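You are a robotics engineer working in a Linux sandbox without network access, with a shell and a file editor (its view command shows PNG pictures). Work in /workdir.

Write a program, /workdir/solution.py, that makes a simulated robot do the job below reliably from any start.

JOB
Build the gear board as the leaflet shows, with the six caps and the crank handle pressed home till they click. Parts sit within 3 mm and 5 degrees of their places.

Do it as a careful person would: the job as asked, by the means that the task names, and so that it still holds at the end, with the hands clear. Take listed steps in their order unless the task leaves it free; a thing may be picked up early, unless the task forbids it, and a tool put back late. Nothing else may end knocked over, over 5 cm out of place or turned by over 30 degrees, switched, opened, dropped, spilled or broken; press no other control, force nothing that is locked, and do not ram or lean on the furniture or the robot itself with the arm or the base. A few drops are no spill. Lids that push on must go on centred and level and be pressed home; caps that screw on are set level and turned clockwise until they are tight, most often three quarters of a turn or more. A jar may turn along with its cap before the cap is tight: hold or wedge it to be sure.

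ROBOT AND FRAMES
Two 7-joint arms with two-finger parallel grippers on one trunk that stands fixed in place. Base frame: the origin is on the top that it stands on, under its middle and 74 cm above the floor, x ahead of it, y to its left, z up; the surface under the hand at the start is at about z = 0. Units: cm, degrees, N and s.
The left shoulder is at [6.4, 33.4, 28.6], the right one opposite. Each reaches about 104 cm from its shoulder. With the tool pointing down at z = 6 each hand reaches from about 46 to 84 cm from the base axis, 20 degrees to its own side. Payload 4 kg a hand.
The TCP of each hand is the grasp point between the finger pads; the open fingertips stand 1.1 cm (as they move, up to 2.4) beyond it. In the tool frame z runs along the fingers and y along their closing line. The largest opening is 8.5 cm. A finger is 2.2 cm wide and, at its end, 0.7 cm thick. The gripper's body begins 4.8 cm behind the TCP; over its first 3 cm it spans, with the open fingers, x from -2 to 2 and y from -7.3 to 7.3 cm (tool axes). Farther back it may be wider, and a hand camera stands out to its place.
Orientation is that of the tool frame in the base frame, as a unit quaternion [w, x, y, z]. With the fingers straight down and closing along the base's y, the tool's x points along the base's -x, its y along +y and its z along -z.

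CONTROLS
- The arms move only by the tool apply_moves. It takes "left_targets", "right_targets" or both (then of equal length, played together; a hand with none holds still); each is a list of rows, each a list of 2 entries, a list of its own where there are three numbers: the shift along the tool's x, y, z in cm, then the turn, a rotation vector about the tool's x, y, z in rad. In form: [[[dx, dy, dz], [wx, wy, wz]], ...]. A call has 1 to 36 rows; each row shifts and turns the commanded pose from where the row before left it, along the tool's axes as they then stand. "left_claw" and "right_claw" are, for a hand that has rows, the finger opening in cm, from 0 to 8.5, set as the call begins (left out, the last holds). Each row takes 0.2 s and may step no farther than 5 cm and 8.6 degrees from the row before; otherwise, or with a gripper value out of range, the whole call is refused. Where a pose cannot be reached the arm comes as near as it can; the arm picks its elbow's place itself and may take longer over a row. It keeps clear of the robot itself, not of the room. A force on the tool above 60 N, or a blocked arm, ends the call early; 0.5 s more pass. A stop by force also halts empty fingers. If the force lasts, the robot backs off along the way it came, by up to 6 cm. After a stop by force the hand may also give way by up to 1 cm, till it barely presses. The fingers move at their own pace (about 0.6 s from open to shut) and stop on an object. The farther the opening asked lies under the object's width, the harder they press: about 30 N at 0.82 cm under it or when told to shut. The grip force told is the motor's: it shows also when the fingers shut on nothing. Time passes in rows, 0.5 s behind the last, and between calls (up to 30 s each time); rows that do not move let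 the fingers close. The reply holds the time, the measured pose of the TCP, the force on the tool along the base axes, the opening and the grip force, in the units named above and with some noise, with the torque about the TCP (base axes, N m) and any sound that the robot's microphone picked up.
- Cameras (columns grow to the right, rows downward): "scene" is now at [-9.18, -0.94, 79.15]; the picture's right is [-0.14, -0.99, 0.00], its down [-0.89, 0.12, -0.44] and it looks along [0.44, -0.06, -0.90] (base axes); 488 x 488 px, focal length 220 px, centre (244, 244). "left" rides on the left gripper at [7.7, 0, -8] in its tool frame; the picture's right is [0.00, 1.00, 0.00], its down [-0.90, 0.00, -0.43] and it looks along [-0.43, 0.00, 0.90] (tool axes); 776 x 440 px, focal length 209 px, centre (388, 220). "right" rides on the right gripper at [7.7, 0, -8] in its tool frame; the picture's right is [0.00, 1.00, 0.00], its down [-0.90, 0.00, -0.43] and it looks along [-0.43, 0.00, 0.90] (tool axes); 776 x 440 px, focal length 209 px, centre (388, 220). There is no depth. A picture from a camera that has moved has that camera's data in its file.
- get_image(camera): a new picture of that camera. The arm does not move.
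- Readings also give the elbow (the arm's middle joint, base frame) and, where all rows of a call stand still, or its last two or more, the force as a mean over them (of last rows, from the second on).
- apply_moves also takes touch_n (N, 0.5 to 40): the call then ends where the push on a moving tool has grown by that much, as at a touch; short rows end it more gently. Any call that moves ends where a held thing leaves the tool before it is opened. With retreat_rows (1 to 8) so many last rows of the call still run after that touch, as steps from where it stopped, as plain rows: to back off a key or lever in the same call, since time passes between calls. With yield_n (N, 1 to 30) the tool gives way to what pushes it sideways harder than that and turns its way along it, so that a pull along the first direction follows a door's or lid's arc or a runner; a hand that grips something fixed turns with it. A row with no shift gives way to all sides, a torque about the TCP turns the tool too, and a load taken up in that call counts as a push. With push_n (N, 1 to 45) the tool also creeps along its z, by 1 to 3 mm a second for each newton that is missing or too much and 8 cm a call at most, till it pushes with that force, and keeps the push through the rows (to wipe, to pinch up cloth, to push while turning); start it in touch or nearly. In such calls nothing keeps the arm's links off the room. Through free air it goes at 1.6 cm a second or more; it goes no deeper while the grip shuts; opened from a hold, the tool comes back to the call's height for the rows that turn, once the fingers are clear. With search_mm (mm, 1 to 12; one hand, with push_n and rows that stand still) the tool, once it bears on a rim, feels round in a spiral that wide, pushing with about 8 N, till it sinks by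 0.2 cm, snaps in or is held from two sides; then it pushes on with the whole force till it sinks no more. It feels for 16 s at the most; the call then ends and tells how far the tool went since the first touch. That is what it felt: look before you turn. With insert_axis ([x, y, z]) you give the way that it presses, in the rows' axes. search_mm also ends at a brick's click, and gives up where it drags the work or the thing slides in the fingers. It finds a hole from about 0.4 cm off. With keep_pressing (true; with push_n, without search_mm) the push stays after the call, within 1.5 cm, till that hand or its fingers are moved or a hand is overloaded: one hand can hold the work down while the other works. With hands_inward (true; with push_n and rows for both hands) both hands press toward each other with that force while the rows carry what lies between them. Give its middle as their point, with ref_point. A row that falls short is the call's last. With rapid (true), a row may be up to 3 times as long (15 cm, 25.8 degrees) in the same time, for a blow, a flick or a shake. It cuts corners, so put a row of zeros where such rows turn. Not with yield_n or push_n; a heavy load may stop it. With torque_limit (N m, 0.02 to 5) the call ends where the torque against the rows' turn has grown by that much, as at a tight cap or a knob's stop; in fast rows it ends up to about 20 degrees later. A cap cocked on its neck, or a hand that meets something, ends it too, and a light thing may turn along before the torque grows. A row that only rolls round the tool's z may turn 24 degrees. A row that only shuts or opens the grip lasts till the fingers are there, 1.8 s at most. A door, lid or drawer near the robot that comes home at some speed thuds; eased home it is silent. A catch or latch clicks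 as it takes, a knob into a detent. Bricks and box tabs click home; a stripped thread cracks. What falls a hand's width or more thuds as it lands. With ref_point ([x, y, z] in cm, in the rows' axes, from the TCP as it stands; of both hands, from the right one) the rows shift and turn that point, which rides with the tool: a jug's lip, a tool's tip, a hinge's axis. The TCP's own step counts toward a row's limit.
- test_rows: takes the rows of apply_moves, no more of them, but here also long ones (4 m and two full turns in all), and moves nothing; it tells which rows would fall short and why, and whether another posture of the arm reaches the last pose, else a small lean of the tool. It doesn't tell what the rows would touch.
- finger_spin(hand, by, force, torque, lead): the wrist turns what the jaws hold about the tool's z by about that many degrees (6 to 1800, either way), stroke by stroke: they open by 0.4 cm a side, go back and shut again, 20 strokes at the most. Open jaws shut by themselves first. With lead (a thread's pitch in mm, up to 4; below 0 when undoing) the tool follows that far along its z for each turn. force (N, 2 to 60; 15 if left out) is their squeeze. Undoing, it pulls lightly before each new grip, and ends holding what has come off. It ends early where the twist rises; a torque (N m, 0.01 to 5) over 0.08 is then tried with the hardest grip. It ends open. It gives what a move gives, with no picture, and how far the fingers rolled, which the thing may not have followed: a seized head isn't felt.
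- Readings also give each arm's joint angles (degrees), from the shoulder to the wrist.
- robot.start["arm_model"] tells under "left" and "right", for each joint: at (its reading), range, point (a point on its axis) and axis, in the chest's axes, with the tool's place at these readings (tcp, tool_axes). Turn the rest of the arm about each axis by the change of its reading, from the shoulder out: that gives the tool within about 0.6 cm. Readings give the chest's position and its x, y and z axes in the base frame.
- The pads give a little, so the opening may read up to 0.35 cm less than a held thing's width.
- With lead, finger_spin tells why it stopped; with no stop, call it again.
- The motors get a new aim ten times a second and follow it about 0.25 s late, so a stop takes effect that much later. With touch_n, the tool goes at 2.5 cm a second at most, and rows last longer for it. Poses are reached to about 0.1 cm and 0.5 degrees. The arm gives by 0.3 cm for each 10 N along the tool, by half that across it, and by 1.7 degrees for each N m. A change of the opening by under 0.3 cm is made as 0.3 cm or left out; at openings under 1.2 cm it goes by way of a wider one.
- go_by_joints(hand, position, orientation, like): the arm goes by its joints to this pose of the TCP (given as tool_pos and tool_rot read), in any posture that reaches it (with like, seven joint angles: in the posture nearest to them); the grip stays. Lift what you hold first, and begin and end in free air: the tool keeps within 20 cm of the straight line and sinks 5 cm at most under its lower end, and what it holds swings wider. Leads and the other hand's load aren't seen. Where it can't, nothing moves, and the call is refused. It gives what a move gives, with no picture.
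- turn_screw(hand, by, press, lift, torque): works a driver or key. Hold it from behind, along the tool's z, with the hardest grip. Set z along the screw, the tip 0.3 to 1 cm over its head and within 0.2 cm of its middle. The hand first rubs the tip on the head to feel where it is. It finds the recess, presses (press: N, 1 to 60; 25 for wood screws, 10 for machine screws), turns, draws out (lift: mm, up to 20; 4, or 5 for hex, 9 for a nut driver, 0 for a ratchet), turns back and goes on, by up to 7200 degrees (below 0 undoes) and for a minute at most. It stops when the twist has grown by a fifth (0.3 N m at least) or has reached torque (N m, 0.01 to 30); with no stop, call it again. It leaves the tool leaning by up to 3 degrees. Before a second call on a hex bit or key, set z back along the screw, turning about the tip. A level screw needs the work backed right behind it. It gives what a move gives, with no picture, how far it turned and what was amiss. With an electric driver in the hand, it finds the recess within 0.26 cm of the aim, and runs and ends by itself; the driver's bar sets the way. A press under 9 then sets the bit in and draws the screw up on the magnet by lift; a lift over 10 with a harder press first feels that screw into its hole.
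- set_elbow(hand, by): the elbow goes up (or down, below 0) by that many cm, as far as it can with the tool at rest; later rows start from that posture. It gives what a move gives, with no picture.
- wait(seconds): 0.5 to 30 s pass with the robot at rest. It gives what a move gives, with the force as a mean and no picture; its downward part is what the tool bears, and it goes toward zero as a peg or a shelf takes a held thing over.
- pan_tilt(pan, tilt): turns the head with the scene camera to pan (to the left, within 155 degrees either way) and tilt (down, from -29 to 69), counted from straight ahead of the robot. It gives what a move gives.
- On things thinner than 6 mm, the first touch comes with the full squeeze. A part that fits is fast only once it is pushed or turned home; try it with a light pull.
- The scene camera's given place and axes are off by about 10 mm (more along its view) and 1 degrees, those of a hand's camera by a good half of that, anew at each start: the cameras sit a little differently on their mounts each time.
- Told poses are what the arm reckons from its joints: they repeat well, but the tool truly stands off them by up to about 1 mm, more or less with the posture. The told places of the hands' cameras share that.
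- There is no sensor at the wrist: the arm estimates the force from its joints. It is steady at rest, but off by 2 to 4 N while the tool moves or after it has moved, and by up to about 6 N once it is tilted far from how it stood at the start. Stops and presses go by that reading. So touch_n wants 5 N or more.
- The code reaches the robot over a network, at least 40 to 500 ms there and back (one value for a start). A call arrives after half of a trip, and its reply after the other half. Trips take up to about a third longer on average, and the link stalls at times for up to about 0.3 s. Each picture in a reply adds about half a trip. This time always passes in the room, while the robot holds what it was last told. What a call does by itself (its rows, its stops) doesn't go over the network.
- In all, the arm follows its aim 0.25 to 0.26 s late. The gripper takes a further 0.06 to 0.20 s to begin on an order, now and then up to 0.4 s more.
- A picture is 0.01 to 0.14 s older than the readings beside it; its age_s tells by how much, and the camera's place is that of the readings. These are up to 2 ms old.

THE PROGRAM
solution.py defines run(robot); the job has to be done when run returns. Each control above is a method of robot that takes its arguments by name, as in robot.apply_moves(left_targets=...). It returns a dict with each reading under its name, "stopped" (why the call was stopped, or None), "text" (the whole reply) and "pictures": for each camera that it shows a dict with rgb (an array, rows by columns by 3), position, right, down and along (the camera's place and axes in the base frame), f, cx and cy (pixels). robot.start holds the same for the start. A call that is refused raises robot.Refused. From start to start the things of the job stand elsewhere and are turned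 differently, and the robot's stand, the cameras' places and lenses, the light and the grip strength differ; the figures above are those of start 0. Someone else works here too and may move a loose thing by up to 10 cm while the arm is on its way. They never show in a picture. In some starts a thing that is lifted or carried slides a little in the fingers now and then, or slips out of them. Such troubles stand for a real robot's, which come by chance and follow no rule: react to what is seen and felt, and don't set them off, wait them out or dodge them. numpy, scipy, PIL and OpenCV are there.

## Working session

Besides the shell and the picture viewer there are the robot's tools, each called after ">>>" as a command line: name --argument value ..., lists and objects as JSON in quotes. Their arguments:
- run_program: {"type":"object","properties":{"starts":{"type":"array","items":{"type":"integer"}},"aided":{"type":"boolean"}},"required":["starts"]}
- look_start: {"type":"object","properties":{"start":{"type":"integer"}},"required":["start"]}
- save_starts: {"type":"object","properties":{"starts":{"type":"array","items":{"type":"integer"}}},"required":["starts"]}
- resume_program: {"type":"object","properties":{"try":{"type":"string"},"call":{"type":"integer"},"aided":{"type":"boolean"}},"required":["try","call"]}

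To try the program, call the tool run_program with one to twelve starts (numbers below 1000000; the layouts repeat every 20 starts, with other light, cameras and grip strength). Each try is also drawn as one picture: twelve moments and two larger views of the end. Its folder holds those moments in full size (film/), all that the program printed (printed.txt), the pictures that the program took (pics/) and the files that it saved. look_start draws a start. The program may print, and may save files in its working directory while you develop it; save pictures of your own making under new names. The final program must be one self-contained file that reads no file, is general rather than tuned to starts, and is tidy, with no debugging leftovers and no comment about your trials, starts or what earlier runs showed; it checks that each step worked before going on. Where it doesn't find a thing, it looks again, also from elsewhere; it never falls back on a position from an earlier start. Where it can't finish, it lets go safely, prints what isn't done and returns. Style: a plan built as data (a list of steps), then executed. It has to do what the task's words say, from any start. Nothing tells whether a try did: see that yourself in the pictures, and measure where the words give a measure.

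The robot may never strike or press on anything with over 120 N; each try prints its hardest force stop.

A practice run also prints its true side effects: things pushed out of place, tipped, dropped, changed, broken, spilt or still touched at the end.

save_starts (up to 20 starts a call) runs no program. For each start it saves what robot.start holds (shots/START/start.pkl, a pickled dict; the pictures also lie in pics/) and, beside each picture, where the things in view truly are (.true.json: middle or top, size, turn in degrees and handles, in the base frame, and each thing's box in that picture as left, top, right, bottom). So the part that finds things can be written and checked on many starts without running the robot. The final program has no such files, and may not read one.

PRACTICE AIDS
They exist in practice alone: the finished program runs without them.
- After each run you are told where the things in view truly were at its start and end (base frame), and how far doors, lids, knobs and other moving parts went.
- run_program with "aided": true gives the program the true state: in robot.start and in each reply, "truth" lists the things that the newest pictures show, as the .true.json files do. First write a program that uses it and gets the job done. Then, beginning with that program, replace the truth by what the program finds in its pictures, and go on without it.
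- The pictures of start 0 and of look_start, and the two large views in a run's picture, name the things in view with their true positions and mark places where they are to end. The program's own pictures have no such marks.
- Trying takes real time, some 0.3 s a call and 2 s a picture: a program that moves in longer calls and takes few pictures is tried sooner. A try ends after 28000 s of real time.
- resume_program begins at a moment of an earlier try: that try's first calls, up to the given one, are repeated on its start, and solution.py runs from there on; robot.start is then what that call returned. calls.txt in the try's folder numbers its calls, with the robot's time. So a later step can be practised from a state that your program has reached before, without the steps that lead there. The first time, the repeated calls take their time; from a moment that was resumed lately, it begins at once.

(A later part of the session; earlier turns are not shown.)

View /workdir/dev/m_scene0.png

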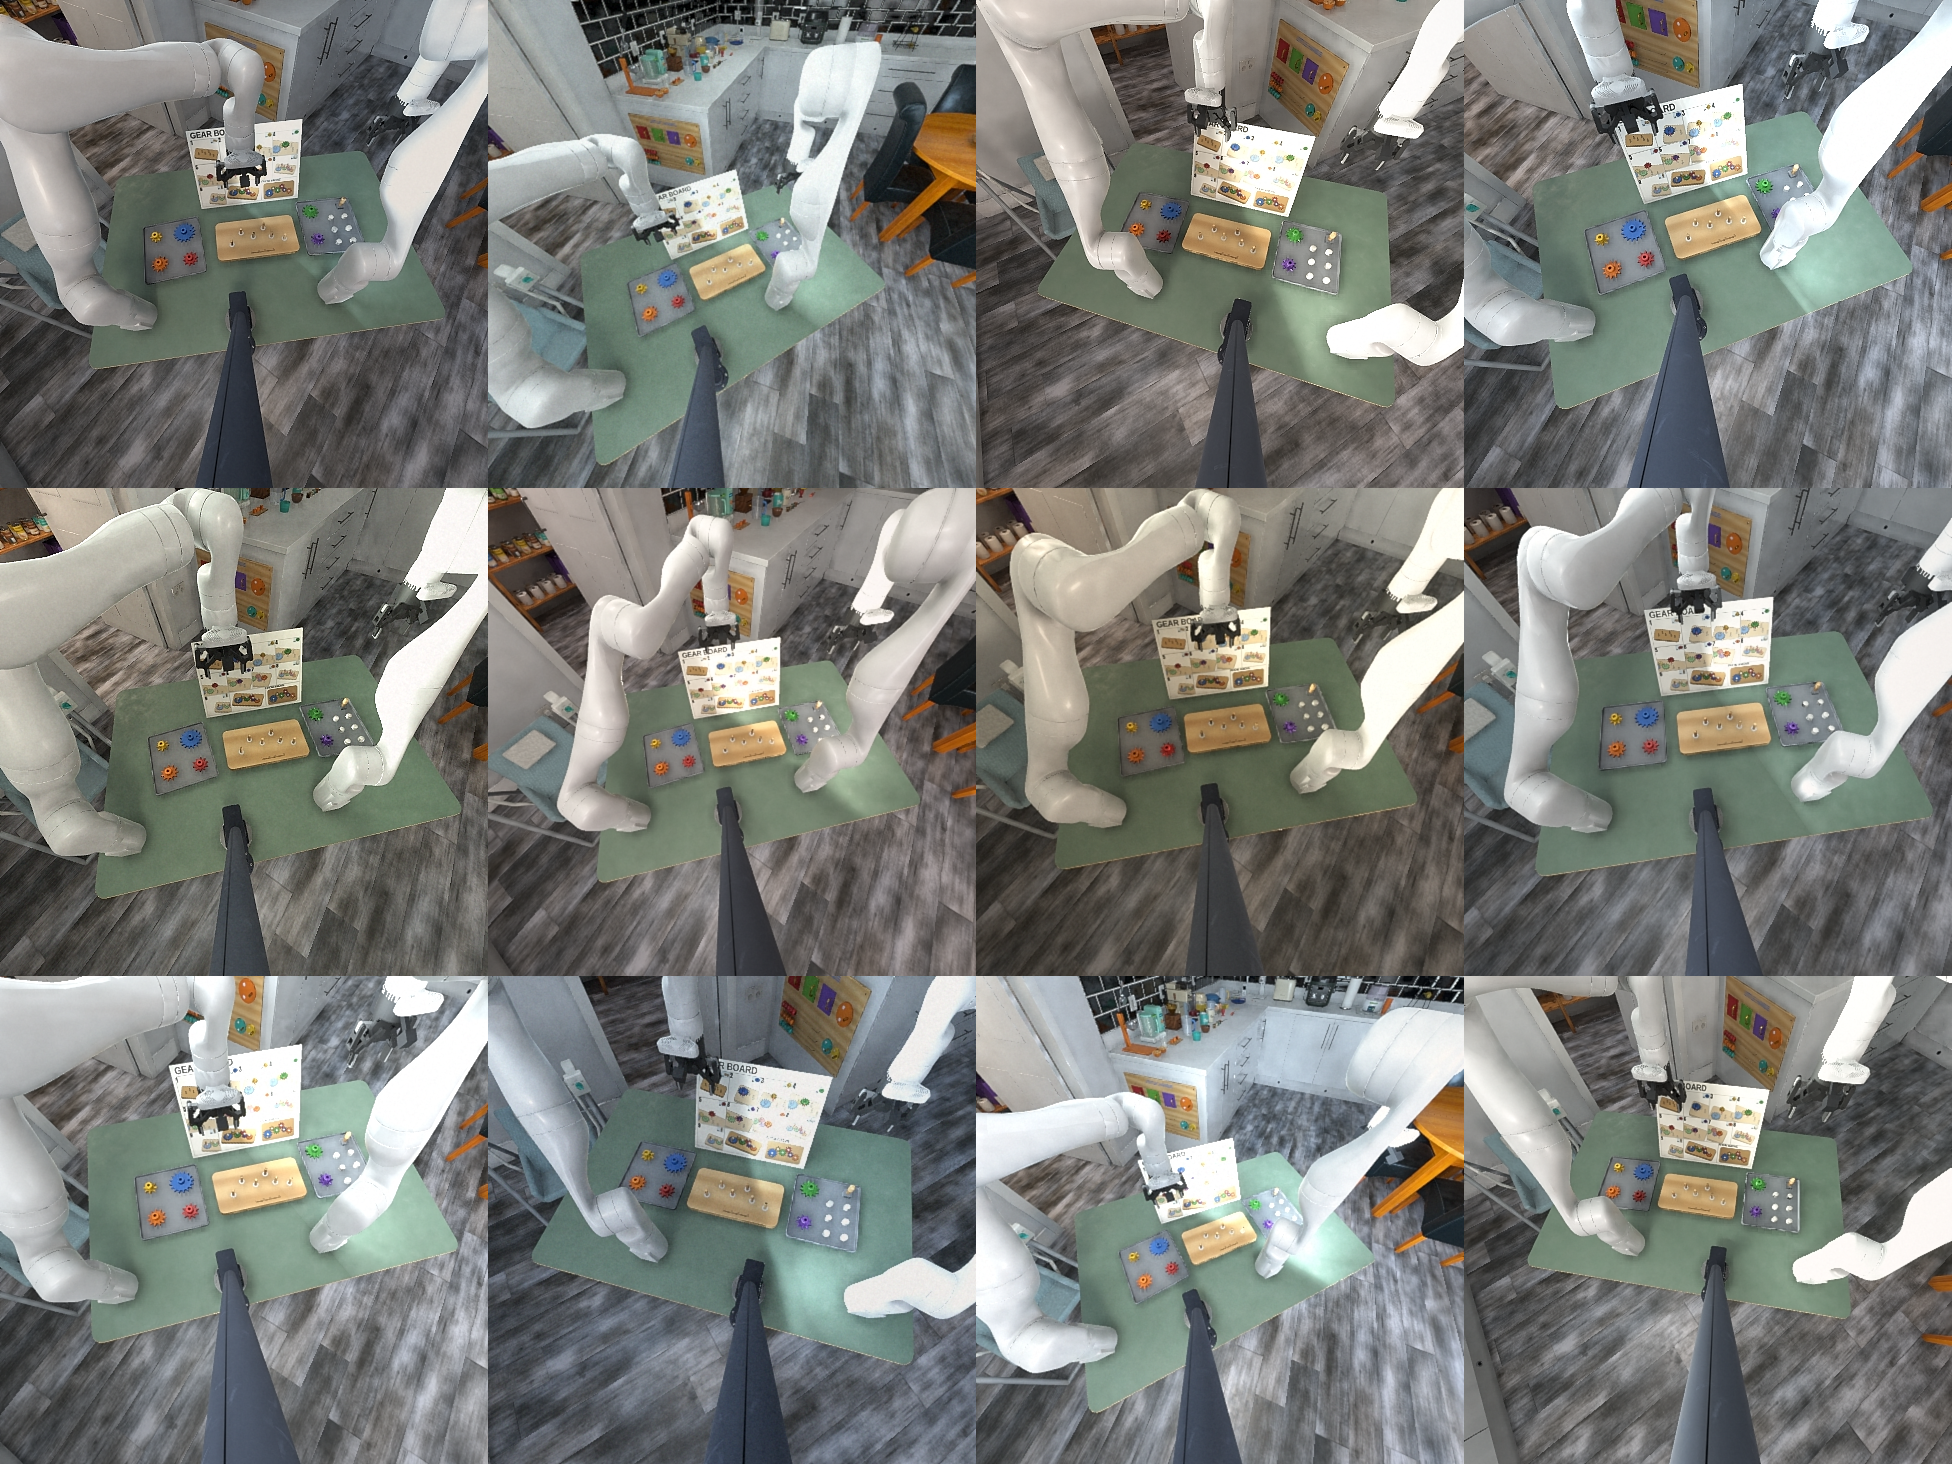

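View /workdir/dev/m_left0.png

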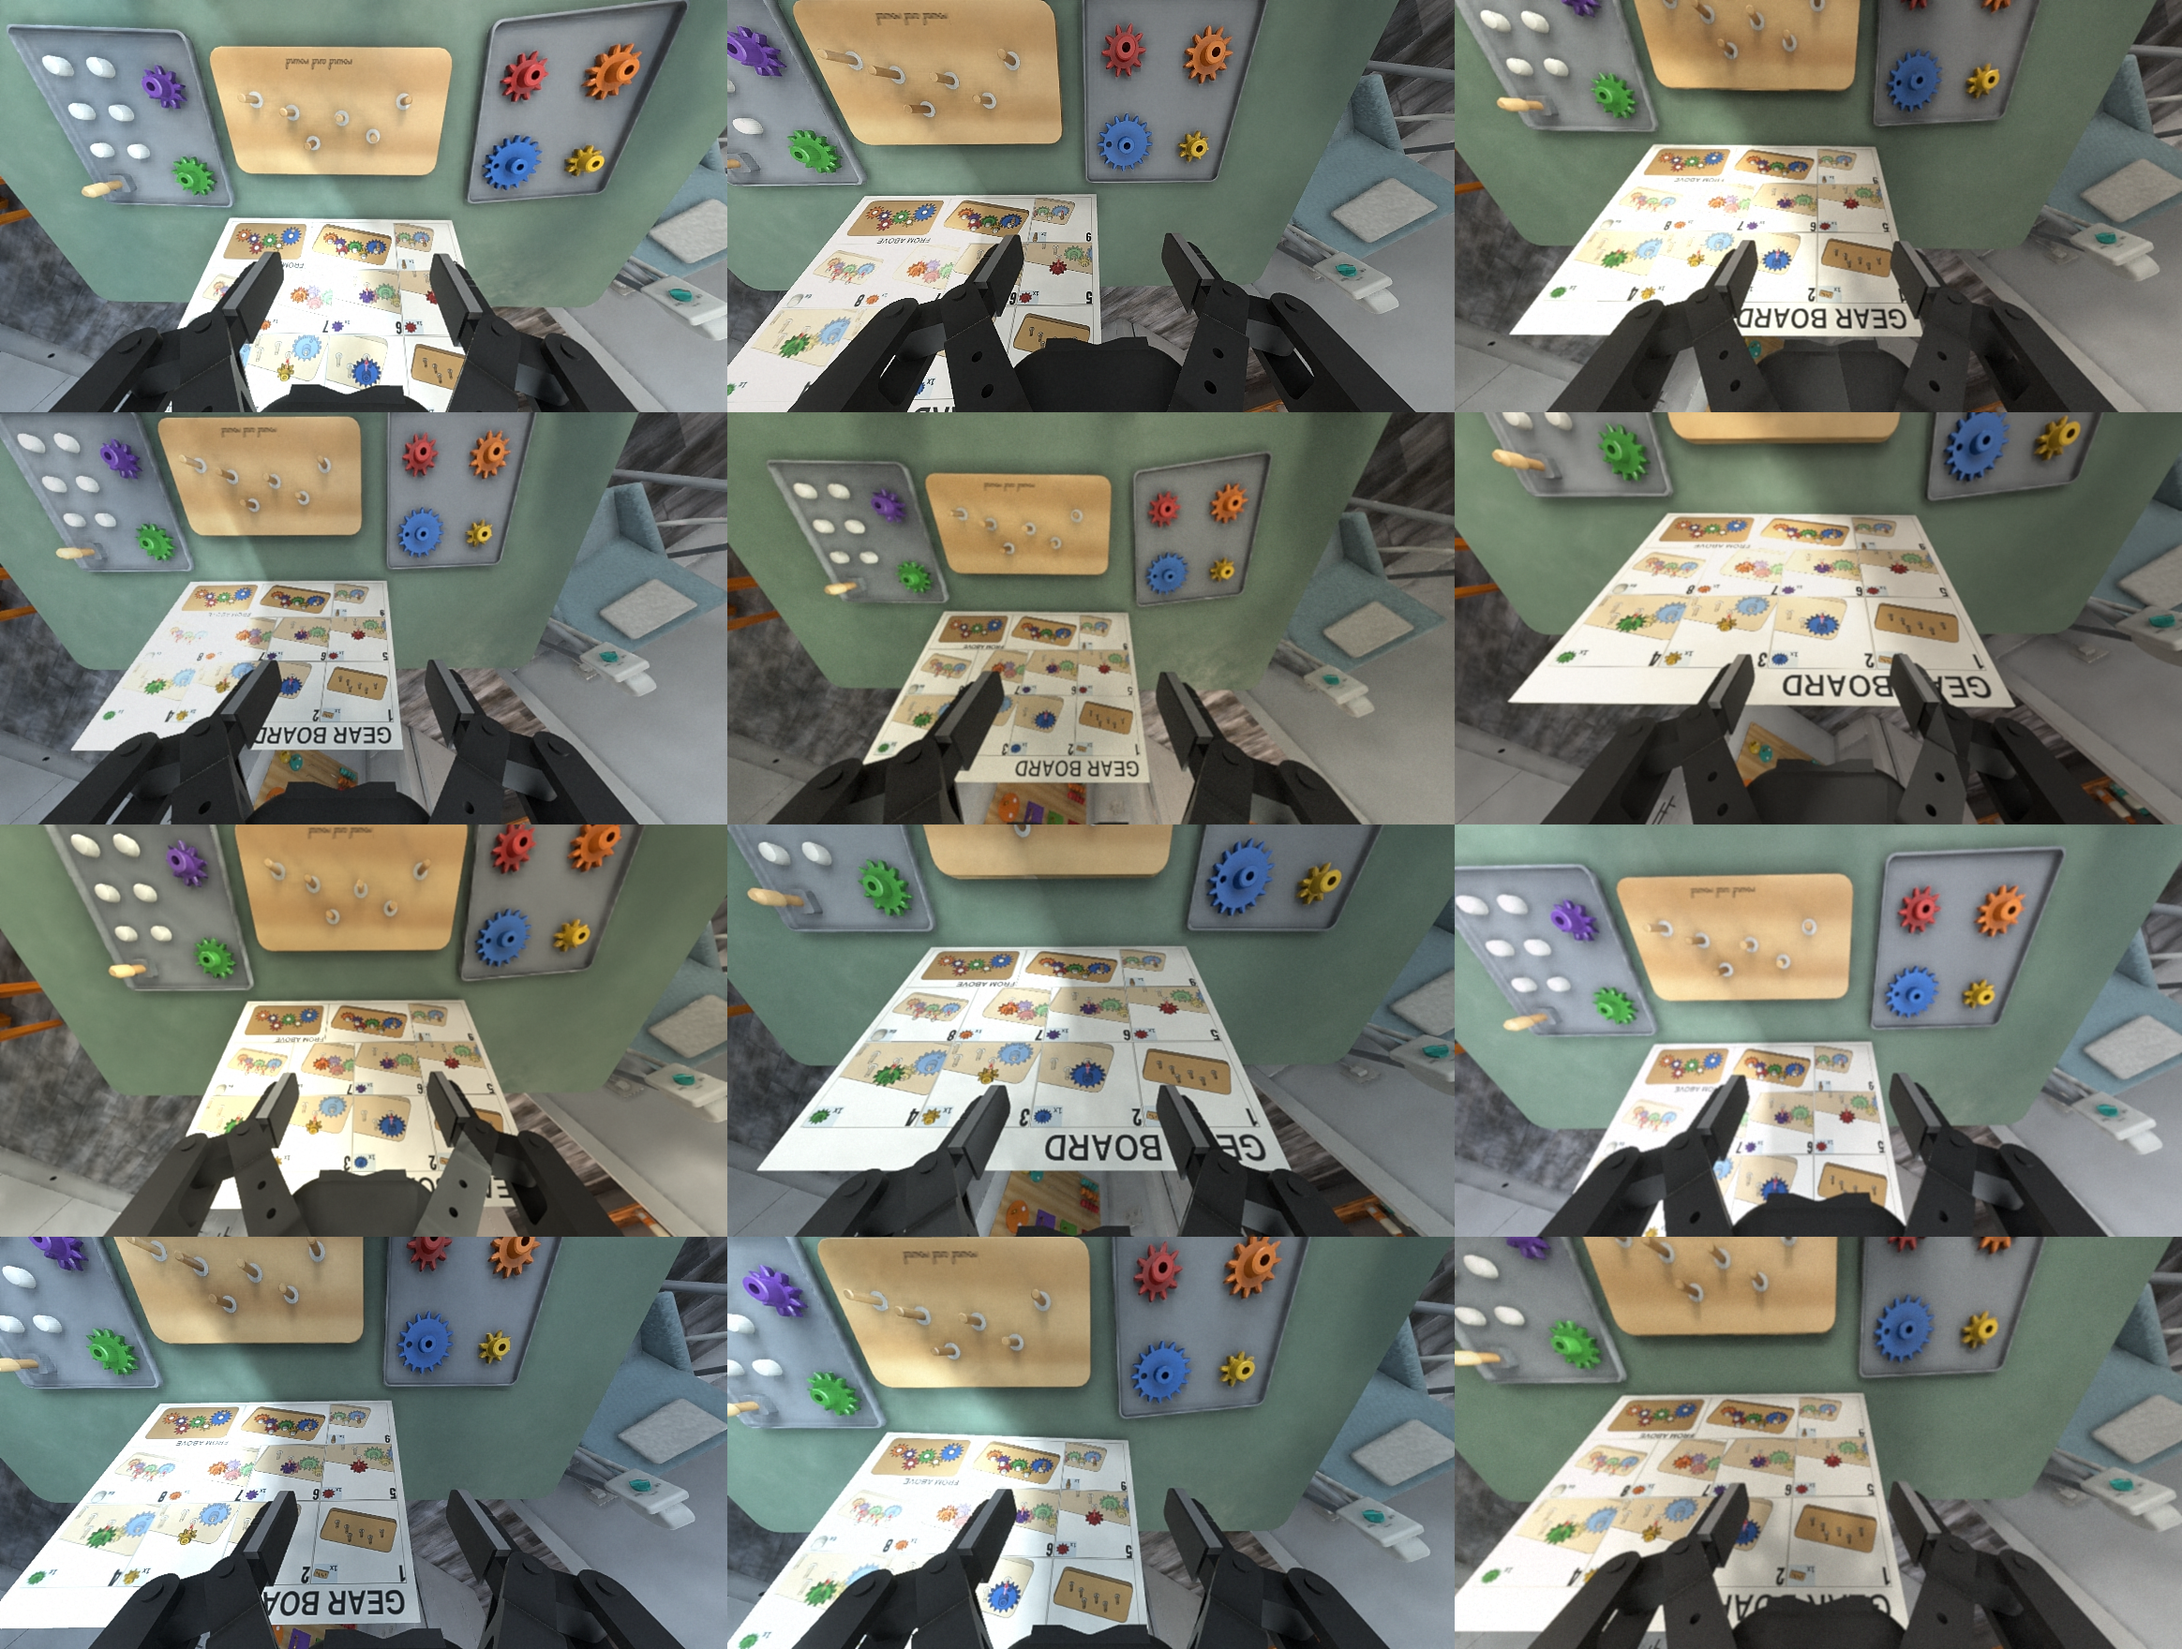

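```bash
cd /workdir; cat > dev/cams.py <<'E'
import pickle,numpy as np
from scipy.spatial.transform import Rotation as Ro
np.set_printoptions(precision=3,suppress=True,linewidth=200)
for s in range(20):
    st=pickle.load(open(f'shots/{s}/start.pkl','rb'))
    out=[]
    for h in ('left','right'):
        q=st[h+'_tool_rot'];R=Ro.from_quat([*q[1:],q[0]]).as_matrix();p=np.array(st[h+'_tool_pos']);P=st['pictures'][h]
        out+= [R.T@(P['position']-p),R.T@P['along'],P['f'],P['rgb'].shape[:2]]
    P=st['pictures']['scene']
    print(s,*out,P['f'],P['position'])
E
python3 dev/cams.py
cat > solution.py <<'E'
import numpy as np, pickle
from scipy.spatial.transform import Rotation as Ro
def rot(r,h):
    q=r[h+'_tool_rot']; return Ro.from_quat([*q[1:],q[0]]).as_matrix()
DOWN=np.diag([-1.,1,-1])
def run(robot):
    st={'r':robot.start}
    cmd={h:(np.array(robot.start[h+'_tool_pos']),rot(robot.start,h)) for h in ('left','right')}
    def go(h,p,R,**kw):
        p0,R0=cmd[h]; p=np.array(p,float)
        w=Ro.from_matrix(R0.T@R).as_rotvec()
        n=int(max(1,np.ceil(np.linalg.norm(p-p0)/3),np.ceil(np.degrees(np.linalg.norm(w))/7)))
        rows=[];Rk=R0
        for i in range(n):
            rows.append([list(Rk.T@(p-p0)/n),list(w/n)]); Rk=Rk@Ro.from_rotvec(w/n).as_matrix()
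        r=robot.apply_moves(**{h+'_targets':rows},**kw)
        cmd[h]=(p,R)
        print(r['text']); print(list(r['pictures'].keys()), r['stopped'])
        return r
    def pic(h,name):
        r=robot.get_image(camera=h); pickle.dump(r,open(name+'.pkl','wb'))
    Ry=lambda a:Ro.from_euler('y',a,degrees=True).as_matrix()
    Rz=lambda a:Ro.from_euler('z',a,degrees=True).as_matrix()
    go('left',[37,0,28],DOWN)
    for i,(y,x,z) in enumerate([(0,47,24),(-10,47,24),(-20,47,24),(-20,43,17),(-10,43,17),(0,43,17)]):
        go('left',[x,y,z],Ry(-12)@DOWN); pic('left',f'leaf{i}')
    go('left',[33,-10,16],DOWN); pic('left','board0')
    go('left',[33,-3,10],DOWN); pic('left','board1')
    go('left',[33,-16,10],DOWN); pic('left','board2')
    go('left',[36,18,12],DOWN); pic('left','blue0')
    go('left',[37,18,6],DOWN); pic('left','blue1')
    go('left',[36,29,6],DOWN); pic('left','yellow')
    go('left',[36,29,20],DOWN)
    go('right',[41,-47,12],DOWN); pic('right','crank0')
    go('right',[46,-47,7],DOWN); pic('right','crank1')
    go('right',[46,-47,12],DOWN)
    go('right',[30,-44,8],DOWN); pic('right','caps')
    go('right',[30,-44,20],DOWN)
E
```

```text
0 [ 7.736 -0.03  -8.005] [-0.431 -0.001  0.902] 209.0 (440, 776) [ 7.68  0.08 -8.13] [-0.43  -0.002  0.903] 209.0 (440, 776) 220.4 [-9.18 -0.94 79.15]
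1 [ 7.72  -0.025 -8.   ] [-0.429  0.001  0.903] 209.0 (440, 776) [ 7.684  0.1   -8.175] [-0.429  0.001  0.903] 209.0 (440, 776) 192.3 [-8.81 -3.73 80.32]
2 [ 7.654 -0.019 -7.995] [-0.429 -0.     0.903] 209.0 (440, 776) [ 7.76   0.044 -8.12 ] [-0.43   0.001  0.903] 209.0 (440, 776) 227.3 [-9.44  1.94 79.12]
3 [ 7.67   0.025 -7.98 ] [-0.429  0.     0.903] 209.0 (440, 776) [ 7.85  -0.064 -8.04 ] [-0.429  0.     0.903] 209.0 (440, 776) 236.6 [-10.2   -2.1   78.61]
4 [ 7.71 -0.02 -7.99] [-0.43  -0.001  0.903] 209.0 (440, 776) [ 7.68  0.05 -8.08] [-0.429  0.     0.903] 209.0 (440, 776) 223.3 [-8.6  -1.48 79.74]
5 [ 7.73  -0.025 -7.99 ] [-0.431 -0.     0.902] 209.0 (440, 776) [ 7.59  0.03 -8.12] [-0.431 -0.001  0.902] 209.0 (440, 776) 196.5 [-8.97 -1.46 79.41]
6 [ 7.65  0.   -8.  ] [-0.431  0.002  0.902] 209.0 (440, 776) [ 7.8  -0.05 -8.15] [-0.431  0.002  0.902] 209.0 (440, 776) 231.7 [-9.17 -1.12 79.18]
7 [ 7.63  0.   -8.  ] [-0.428 -0.001  0.904] 209.0 (440, 776) [ 7.8   -0.006 -8.11 ] [-0.429  0.     0.903] 209.0 (440, 776) 250.0 [-9.16 -1.07 79.18]
8 [ 7.72   0.025 -8.01 ] [-0.431 -0.002  0.902] 209.0 (440, 776) [ 7.61  0.01 -8.11] [-0.432 -0.002  0.902] 209.0 (440, 776) 244.3 [-9.94 -1.46 78.65]
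9 [ 7.64 -0.01 -7.99] [-0.429  0.     0.903] 209.0 (440, 776) [ 7.776 -0.014 -8.134] [-0.43   0.001  0.903] 209.0 (440, 776) 252.8 [-9.78  1.58 78.79]
10 [ 7.66  0.02 -7.99] [-0.43   0.     0.903] 209.0 (440, 776) [ 7.78 -0.07 -8.18] [-0.43  -0.     0.903] 209.0 (440, 776) 193.0 [-9.09 -3.21 79.82]
11 [ 7.724 -0.066 -7.965] [-0.431  0.002  0.902] 209.0 (440, 776) [ 7.644  0.096 -8.165] [-0.431  0.     0.902] 209.0 (440, 776) 203.4 [-9.94  0.96 78.59]
12 [ 7.656 -0.01  -7.995] [-0.431 -0.001  0.903] 209.0 (440, 776) [ 7.75 -0.04 -8.1 ] [-0.429 -0.002  0.903] 209.0 (440, 776) 184.6 [-9.84  1.12 78.67]
13 [ 7.69   0.065 -8.02 ] [-0.43  -0.002  0.903] 209.0 (440, 776) [ 7.66 -0.1  -8.16] [-0.431 -0.001  0.902] 209.0 (440, 776) 209.3 [-9.04 -2.28 79.54]
14 [ 7.7  -0.05 -8.01] [-0.43   0.     0.903] 209.0 (440, 776) [ 7.704  0.055 -8.135] [-0.43   0.001  0.903] 209.0 (440, 776) 186.3 [-9.13 -0.96 79.2 ]
15 [ 7.65  -0.006 -7.97 ] [-0.429  0.     0.903] 209.0 (440, 776) [ 7.77 -0.05 -8.14] [-0.431 -0.001  0.903] 209.0 (440, 776) 251.3 [-9.5  -0.84 78.9 ]
16 [ 7.704 -0.005 -7.975] [-0.429 -0.001  0.903] 209.0 (440, 776) [ 7.6    0.035 -8.16 ] [-0.429 -0.001  0.903] 209.0 (440, 776) 191.7 [-9.08  1.24 79.28]
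17 [ 7.68  -0.039 -8.   ] [-0.431 -0.002  0.902] 209.0 (440, 776) [ 7.72  0.05 -8.12] [-0.431 -0.001  0.902] 209.0 (440, 776) 192.9 [-9.38 -0.27 78.94]
18 [ 7.734 -0.025 -8.005] [-0.429 -0.     0.903] 209.0 (440, 776) [ 7.65  0.09 -8.16] [-0.43   0.001  0.903] 209.0 (440, 776) 185.2 [-9.99  1.84 78.69]
19 [ 7.74  0.   -8.  ] [-0.431  0.     0.902] 209.0 (440, 776) [ 7.6   0.02 -8.15] [-0.43   0.001  0.903] 209.0 (440, 776) 244.0 [-9.08  1.66 79.35]
```

>>> run_program --starts '[0]' --aided true

```text
start 0: the program ran to its end; ended at 32 s after 34 calls; force stops 0; side effects: none; picture: runs/002_start0/film.png
truly, at the start (base frame, cm): gear board middle [30.0, -9.9, 3.0], turned -90.0 degrees; blue gear middle [36.6, 18.5, 1.7], turned -84.0 degrees; yellow gear middle [36.0, 29.7, 1.7], turned -47.0 degrees; green gear middle [39.2, -34.3, 1.7], turned -17.0 degrees; red gear middle [24.7, 16.3, 1.7], turned 27.0 degrees; purple gear middle [26.3, -33.8, 1.7], turned 57.0 degrees; orange gear middle [24.1, 27.9, 1.7], turned 101.0 degrees; peg cap middle [23.9, -41.5, 1.2], turned -136.0 degrees; peg cap middle [23.7, -47.3, 1.2], turned -136.0 degrees; peg cap middle [29.5, -41.6, 1.2], turned -136.0 degrees; peg cap middle [29.3, -47.4, 1.2], turned -136.0 degrees; peg cap middle [35.1, -41.7, 1.2], turned -136.0 degrees; peg cap middle [34.9, -47.5, 1.2], turned -136.0 degrees; crank handle middle [40.4, -47.4, 3.3], turned -136.0 degrees; leaflet middle [57.0, -9.9, 13.3], turned -90.0 degrees; grey cap tray middle [32.1, -40.2, 0.8], turned -91.0 degrees
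truly, at the end (base frame, cm): gear board middle [30.0, -9.9, 3.0], turned -90.0 degrees; blue gear middle [36.6, 18.5, 1.7], turned -84.0 degrees; yellow gear middle [36.0, 29.7, 1.7], turned -47.0 degrees; green gear middle [39.2, -34.3, 1.7], turned -17.0 degrees; red gear middle [24.7, 16.3, 1.7], turned 27.0 degrees; purple gear middle [26.3, -33.8, 1.7], turned 57.0 degrees; orange gear middle [24.1, 27.9, 1.7], turned 101.0 degrees; peg cap middle [23.9, -41.5, 1.2], turned -136.0 degrees; peg cap middle [23.7, -47.3, 1.2], turned -136.0 degrees; peg cap middle [29.5, -41.6, 1.2], turned -136.0 degrees; peg cap middle [29.3, -47.4, 1.2], turned -136.0 degrees; peg cap middle [35.1, -41.7, 1.2], turned -136.0 degrees; peg cap middle [34.9, -47.5, 1.2], turned -136.0 degrees; crank handle middle [40.4, -47.4, 3.3], turned -136.0 degrees; grey cap tray middle [32.1, -40.2, 0.8], turned -91.0 degrees; grey gear tray middle [30.1, 22.9, 0.7], turned -84.0 degrees
on: [0.01, -0.01, 28.59]
chest axes: [[1.0, 0.0, 0.0], [0.0, 1.0, 0.0], [0.0, 0.0, 1.0]]
head pan, tilt: [-7.8, 63.8]
[] None
time_s: 28.5
left_tool_pos: [36.02, 28.99, 19.99]
left_tool_rot: [0.0, 0.001, 1.0, 0.0]
left_ft_force: [-1.1, -0.2, -0.8]
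left_ft_torque: [0.12, -0.07, -0.1]
left_width: 8.53
left_gripper_force: 0.1
left_joint angles: [-13.4, 8.8, -23.5, 119.8, 4.5, 52.1, 167.5]
left_elbow: [11.89, 35.02, 70.21]
right_tool_pos: [46.02, -47.04, 12.0]
right_tool_rot: [0.001, 0.0, 1.0, 0.0]
right_ft_force: [0.4, -0.8, 0.4]
right_ft_torque: [0.1, -0.05, 0.08]
right_width: 8.53
right_gripper_force: 0.1
right_joint angles: [1.2, 30.8, 29.6, 107.5, -20.3, 46.9, -141.0]
right_elbow: [27.8, -33.19, 64.61]
right joints allow a turn about the tool's z of: [80.0, -360.0]
chest position: [0.01, -0.01, 28.59]
chest axes: [[1.0, 0.0, 0.0], [0.0, 1.0, 0.0], [0.0, 0.0, 1.0]]
head pan, tilt: [-7.8, 63.8]
[] None
time_s: 30.3
left_tool_pos: [36.02, 28.99, 19.99]
left_tool_rot: [0.0, 0.001, 1.0, 0.0]
left_ft_force: [-1.1, -0.2, -0.8]
left_ft_torque: [0.12, -0.07, -0.1]
left_width: 8.53
left_gripper_force: 0.0
left_joint angles: [-13.4, 8.8, -23.5, 119.8, 4.5, 52.1, 167.5]
left_elbow: [11.89, 35.02, 70.21]
right_tool_pos: [29.97, -44.01, 7.95]
right_tool_rot: [0.001, 0.0, 1.0, 0.0]
right_ft_force: [0.6, -0.5, 0.4]
right_ft_torque: [0.08, -0.01, 0.04]
right_width: 8.53
right_gripper_force: 0.0
right_joint angles: [-4.4, 21.1, 26.0, 138.6, -23.1, 23.9, -129.8]
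right_elbow: [21.3, -34.8, 67.68]
right joints allow a turn about the tool's z of: [100.0, -360.0]
chest position: [0.01, -0.01, 28.59]
chest axes: [[1.0, 0.0, 0.0], [0.0, 1.0, 0.0], [0.0, 0.0, 1.0]]
head pan, tilt: [-7.8, 63.8]
[] None
time_s: 31.8
left_tool_pos: [36.02, 28.99, 19.99]
left_tool_rot: [0.0, 0.001, 1.0, 0.0]
left_ft_force: [-1.1, -0.3, -0.8]
left_ft_torque: [0.12, -0.06, -0.09]
left_width: 8.53
left_gripper_force: 0.1
left_joint angles: [-13.4, 8.8, -23.5, 119.8, 4.5, 52.1, 167.5]
left_elbow: [11.89, 35.02, 70.21]
right_tool_pos: [29.96, -44.06, 19.97]
right_tool_rot: [0.001, -0.001, 1.0, 0.0]
right_ft_force: [-0.3, -0.7, 0.1]
right_ft_torque: [0.1, -0.08, 0.07]
right_width: 8.53
right_gripper_force: 0.1
right_joint angles: [10.1, 1.8, 36.6, 127.3, -1.4, 51.1, -152.5]
right_elbow: [7.78, -33.32, 70.58]
right joints allow a turn about the tool's z of: [20.0, -330.0]
chest position: [0.01, -0.01, 28.59]
chest axes: [[1.0, 0.0, 0.0], [0.0, 1.0, 0.0], [0.0, 0.0, 1.0]]
head pan, tilt: [-7.8, 63.8]
[] None
```

```bash
cd /workdir; ls runs/002_start0 runs/002_start0/*/ | head -90; cat runs/002_start0/calls.txt | head -8; cat > dev/show1.py <<'E'
import pickle,glob,numpy as np
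from PIL import Image
d='runs/002_start0/'
def L(n):
    f=glob.glob(d+'**/'+n+'.pkl',recursive=True)[0]; r=pickle.load(open(f,'rb')); return r
r=L('leaf0'); print(r.keys()); print(r['truth'])
M=Image.new('RGB',(776*2,440*3))
for i in range(6):
    M.paste(Image.fromarray(list(L(f'leaf{i}')['pictures'].values())[0]['rgb']).rotate(180),((i//3)*776,(i%3)*440))
M.save('dev/a.png')
M=Image.new('RGB',(776*3,440*3))
for i,n in enumerate('board0 board1 board2 blue0 blue1 yellow crank0 crank1 caps'.split()):
    M.paste(Image.fromarray(list(L(n)['pictures'].values())[0]['rgb']),((i%3)*776,(i//3)*440))
M.save('dev/b.png')
E
python3 dev/show1.py
```

```text
runs/002_start0:
blue0.pkl
blue1.pkl
board0.pkl
board1.pkl
board2.pkl
calls.txt
caps.pkl
crank0.pkl
crank1.pkl
film
film.png
leaf0.pkl
leaf1.pkl
leaf2.pkl
leaf3.pkl
leaf4.pkl
leaf5.pkl
pics
printed.txt
solution.py
yellow.pkl

runs/002_start0/film/:
00_0s.png
01_6s.png
02_6s.png
03_11s.png
04_11s.png
05_17s.png
06_17s.png
07_22s.png
08_22s.png
09_27s.png
10_27s.png
11_32s.png

runs/002_start0/pics/:
000_left.json
000_left.png
000_right.json
000_right.png
000_scene.json
000_scene.png
003_left.json
003_left.png
005_left.json
005_left.png
008_left.json
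008_left.png
010_left.json
010_left.png
012_left.json
012_left.png
015_left.json
015_left.png
017_left.json
017_left.png
019_left.json
019_left.png
021_left.json
021_left.png
024_left.json
024_left.png
026_left.json
026_left.png
029_left.json
029_left.png
032_right.json
032_right.png
034_right.json
034_right.png
038_right.json
038_right.png
1 1.2 s apply_moves
2 2.6 s apply_moves
3 2.6 s get_image
4 4.8 s apply_moves
5 4.9 s get_image
6 6.4 s apply_moves
7 6.5 s get_image
8 8.4 s apply_moves
dict_keys(['stopped', 'text', 'taken', 'truth', 'pictures'])
[{'name': 'gear board', 'centre': [30.0, -9.9, 3.0], 'size': [31.5, 16.5, 5.9], 'yaw': -90.0, 'tilt': 0, 'foot_top_z': [0.0, 5.9]}, {'name': 'blue gear', 'centre': [36.6, 18.5, 1.7], 'size': [8.9, 8.9, 2.6], 'yaw': -84.0, 'tilt': 0, 'foot_top_z': [0.4, 3.0]}, {'name': 'yellow gear', 'centre': [36.0, 29.7, 1.7], 'size': [4.9, 4.9, 2.6], 'yaw': -47.0, 'tilt': 0, 'foot_top_z': [0.4, 3.0]}, {'name': 'green gear', 'centre': [39.2, -34.3, 1.7], 'size': [6.9, 6.9, 2.6], 'yaw': -17.0, 'tilt': 0, 'foot_top_z': [0.4, 3.0]}, {'name': 'red gear', 'centre': [24.7, 16.3, 1.7], 'size': [5.9, 5.7, 2.6], 'yaw': 27.0, 'tilt': 0, 'foot_top_z': [0.4, 3.0]}, {'name': 'purple gear', 'centre': [26.3, -33.8, 1.7], 'size': [5.3, 5.4, 2.6], 'yaw': 57.0, 'tilt': 0, 'foot_top_z': [0.4, 3.0]}, {'name': 'orange gear', 'centre': [24.1, 27.9, 1.7], 'size': [6.3, 6.4, 2.6], 'yaw': 101.0, 'tilt': 0, 'foot_top_z': [0.4, 3.0]}, {'name': 'peg cap', 'centre': [23.9, -41.5, 1.2], 'size': [2.2, 2.2, 1.6], 'yaw': -136.0, 'tilt': 0, 'foot_top_z': [0.4, 2.0]}, {'name': 'peg cap', 'centre': [23.7, -47.3, 1.2], 'size': [2.2, 2.2, 1.6], 'yaw': -136.0, 'tilt': 0, 'foot_top_z': [0.4, 2.0]}, {'name': 'peg cap', 'centre': [29.5, -41.6, 1.2], 'size': [2.2, 2.2, 1.6], 'yaw':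 -136.0, 'tilt': 0, 'foot_top_z': [0.4, 2.0]}, {'name': 'peg cap', 'centre': [29.3, -47.4, 1.2], 'size': [2.2, 2.2, 1.6], 'yaw': -136.0, 'tilt': 0, 'foot_top_z': [0.4, 2.0]}, {'name': 'peg cap', 'centre': [35.1, -41.7, 1.2], 'size': [2.2, 2.2, 1.6], 'yaw': -136.0, 'tilt': 0, 'foot_top_z': [0.4, 2.0]}, {'name': 'peg cap', 'centre': [34.9, -47.5, 1.2], 'size': [2.2, 2.2, 1.6], 'yaw': -136.0, 'tilt': 0, 'foot_top_z': [0.4, 2.0]}, {'name': 'crank handle', 'centre': [40.4, -47.4, 3.3], 'size': [1.8, 1.8, 5.3], 'yaw': -136.0, 'tilt': 0, 'foot_top_z': [0.6, 5.9]}, {'name': 'leaflet', 'centre': [57.0, -9.9, 13.3], 'size': [42.0, 19.3, 26.5], 'yaw': -90.0, 'tilt': 0, 'foot_top_z': [0.0, 26.5]}, {'name': 'grey cap tray', 'centre': [32.1, -40.2, 0.8], 'size': [23.0, 25.0, 1.5], 'yaw': -91.0, 'tilt': 0, 'foot_top_z': [0.0, 1.5]}]
```

View /workdir/dev/a.png

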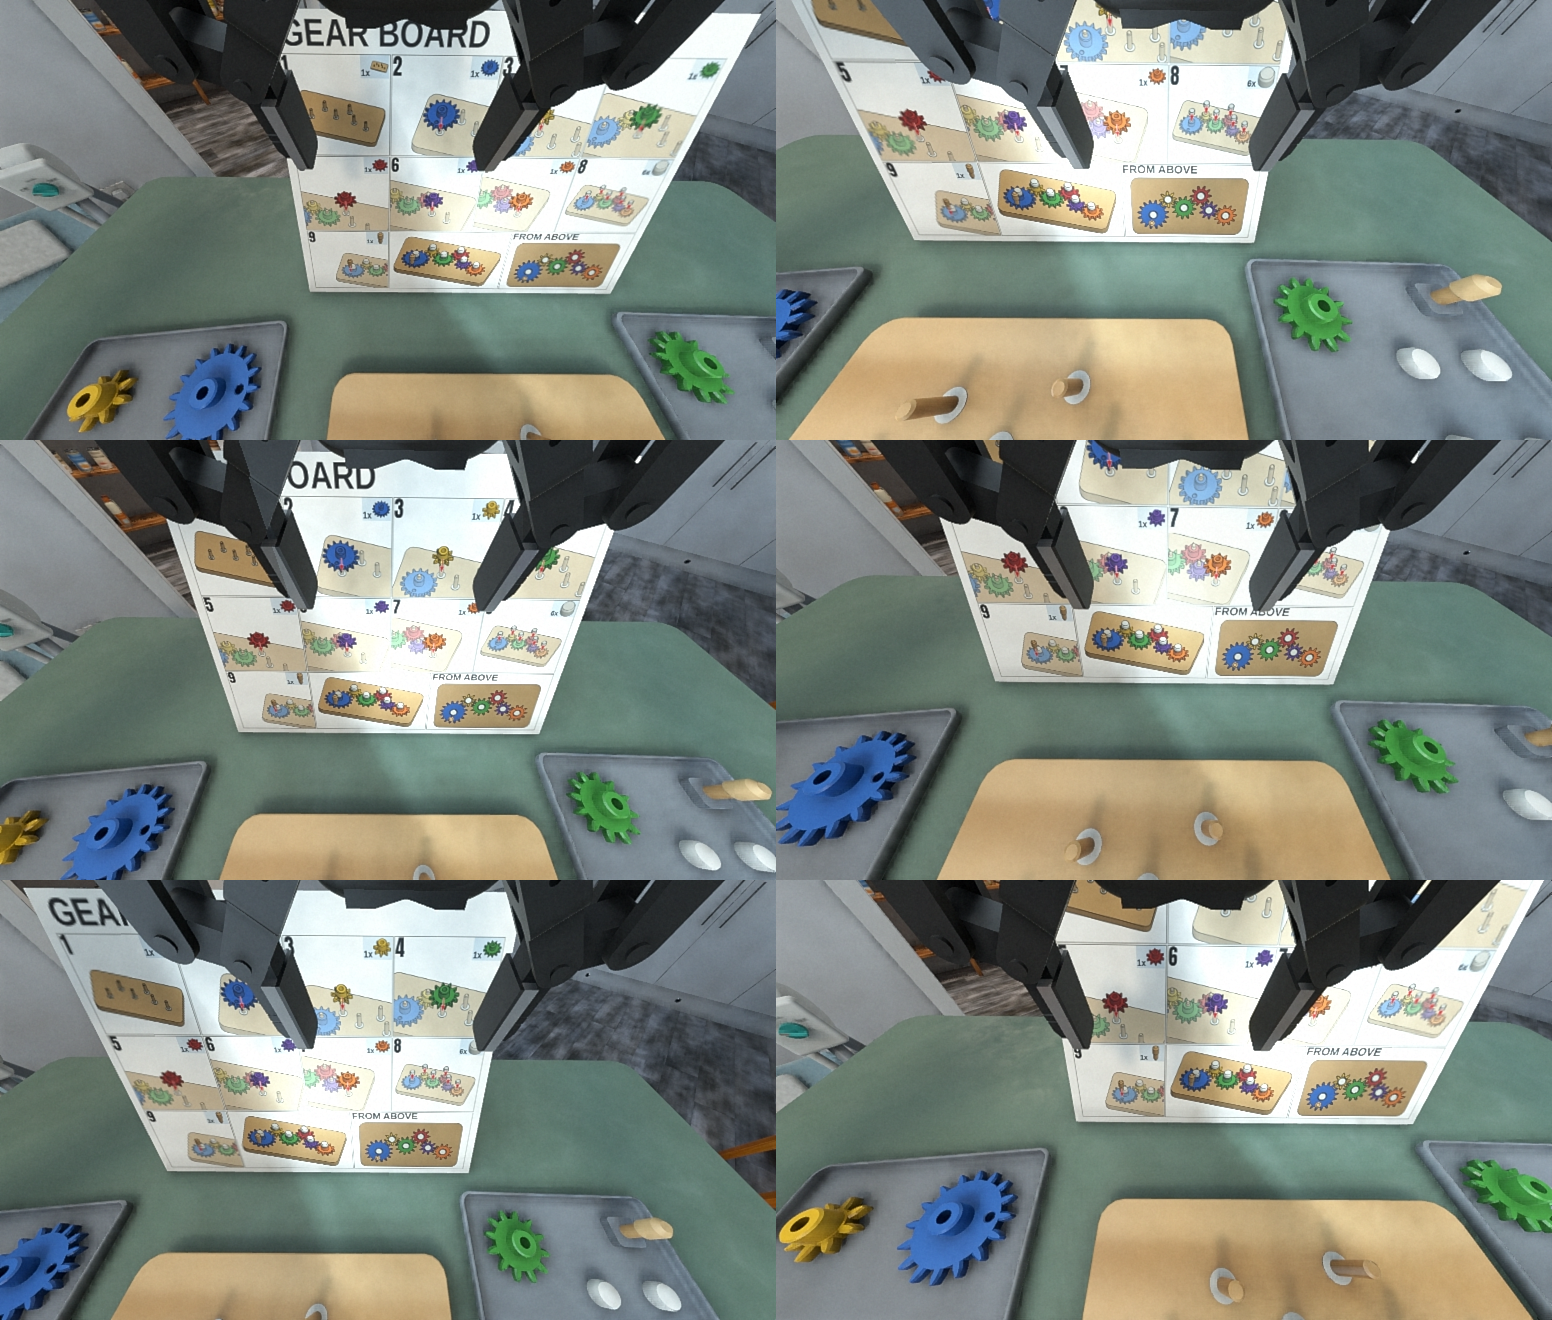

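View /workdir/dev/b.png

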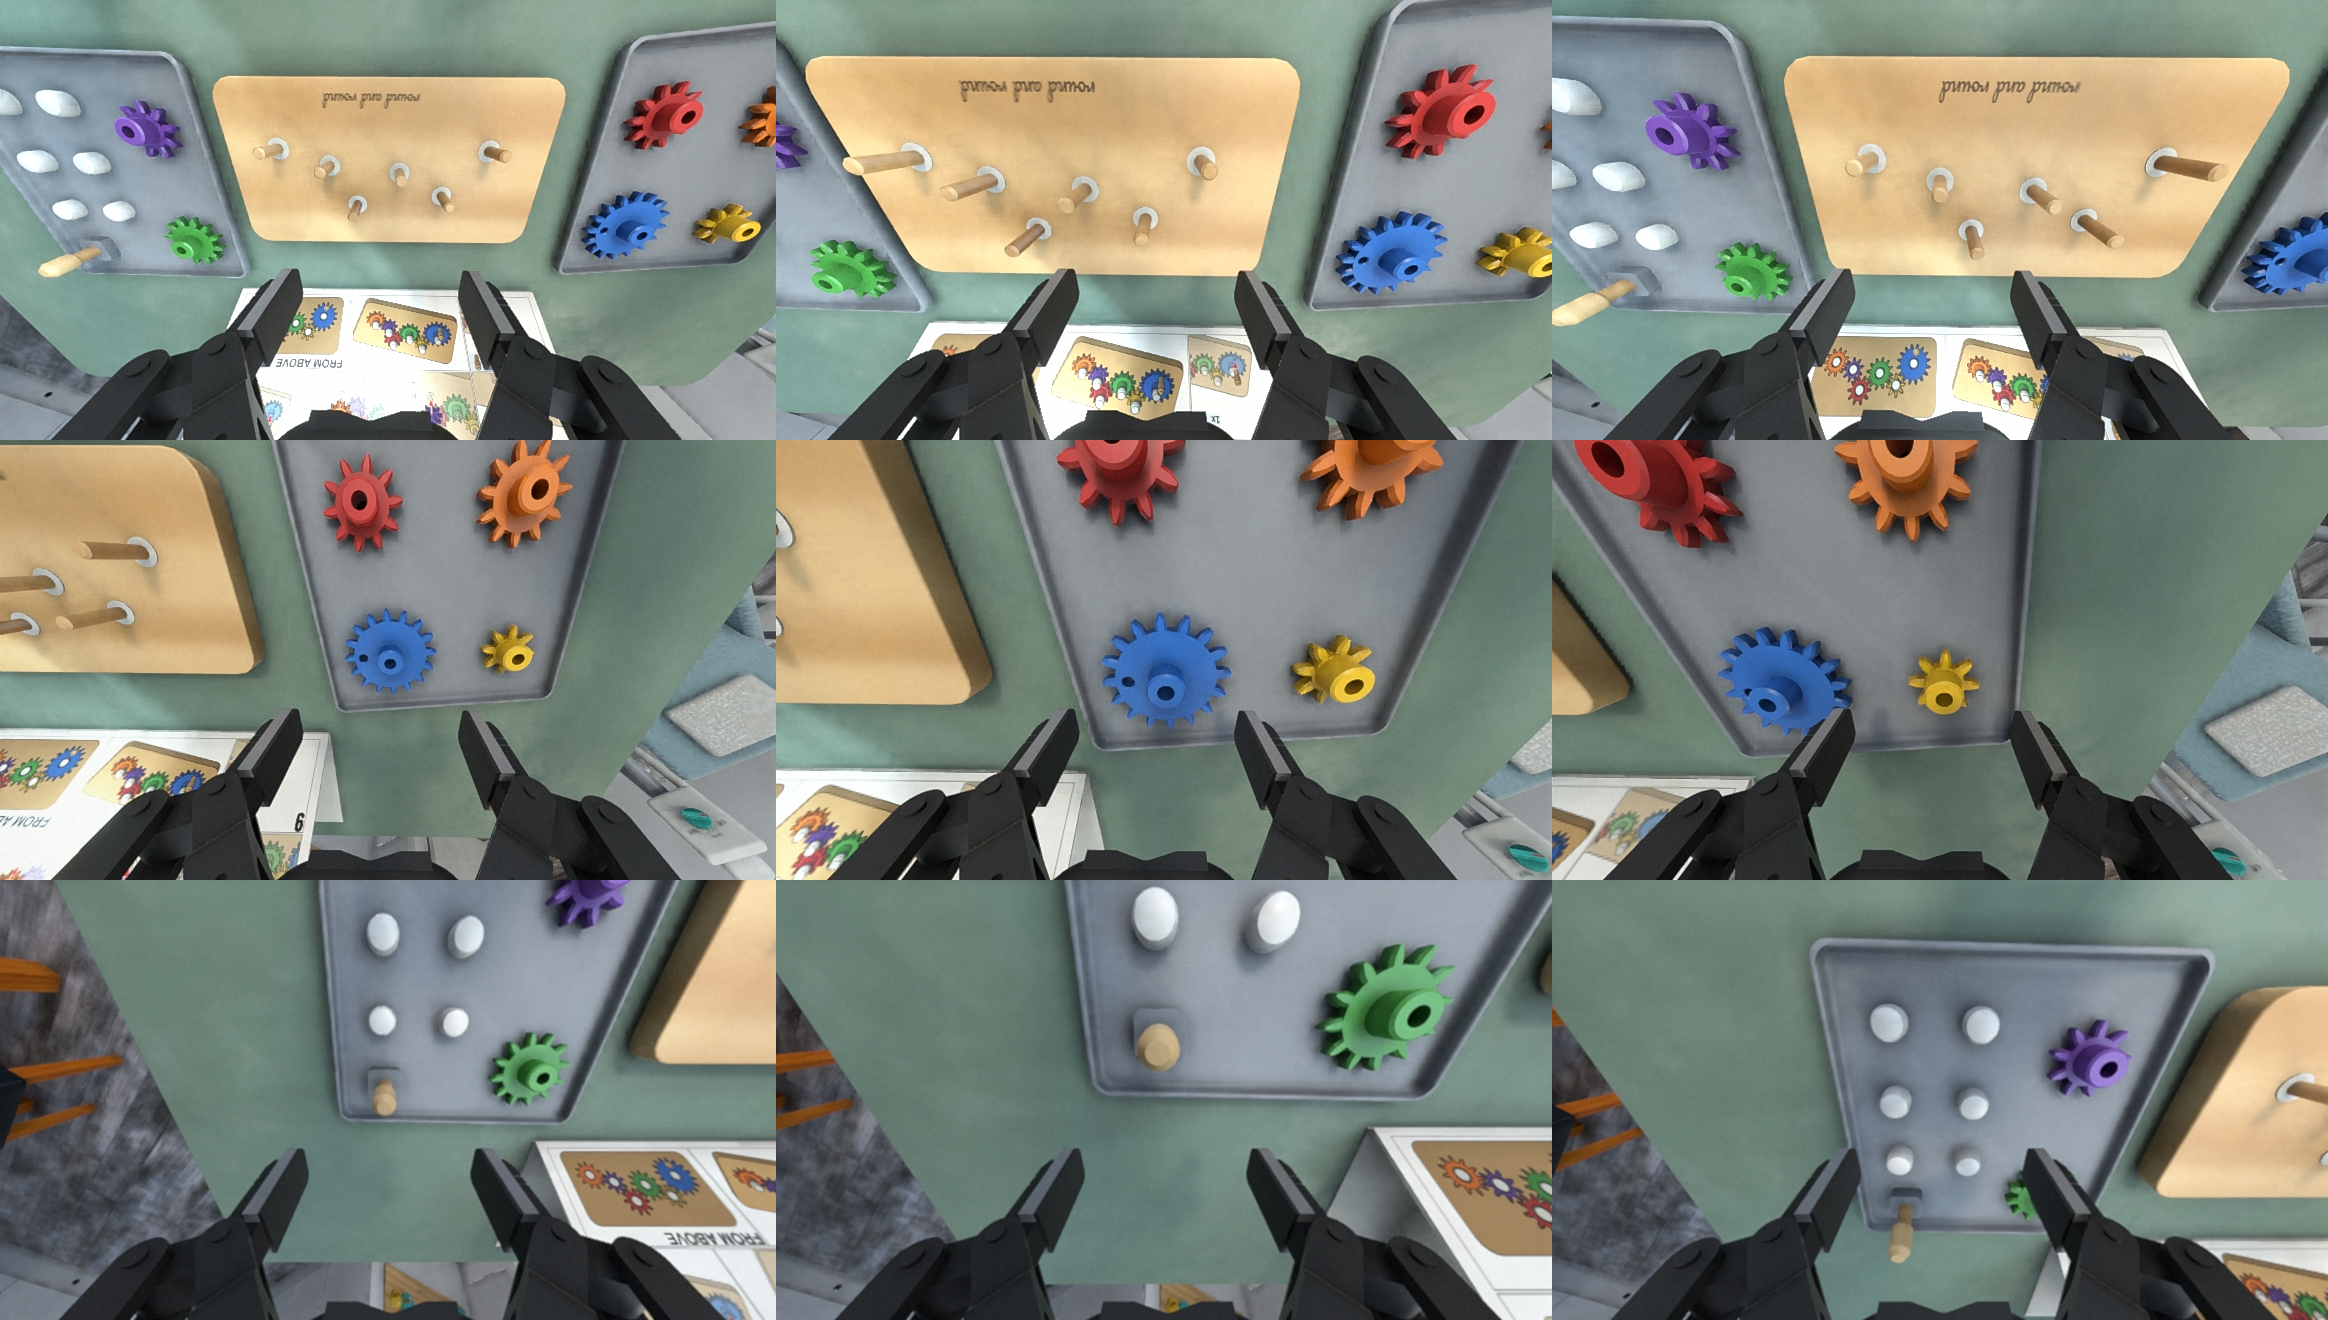

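```bash
cd /workdir; cat > dev/show2.py <<'E'
import pickle,glob,numpy as np
from PIL import Image
d='runs/002_start0/'
def L(n):
    f=glob.glob(d+'**/'+n+'.pkl',recursive=True)[0]; r=pickle.load(open(f,'rb')); return r
im=Image.fromarray(list(L('leaf3')['pictures'].values())[0]['rgb']).rotate(180)
a=im.crop((100,150,500,250)).resize((2000,500),Image.BICUBIC)
im=Image.fromarray(list(L('leaf4')['pictures'].values())[0]['rgb']).rotate(180)
b=im.crop((190,150,590,250)).resize((2000,500),Image.BICUBIC)
M=Image.new('RGB',(2000,1000));M.paste(a,(0,0));M.paste(b,(0,500));M.save('dev/a.png')
E
python3 dev/show2.py
```

```text
(no output)
```

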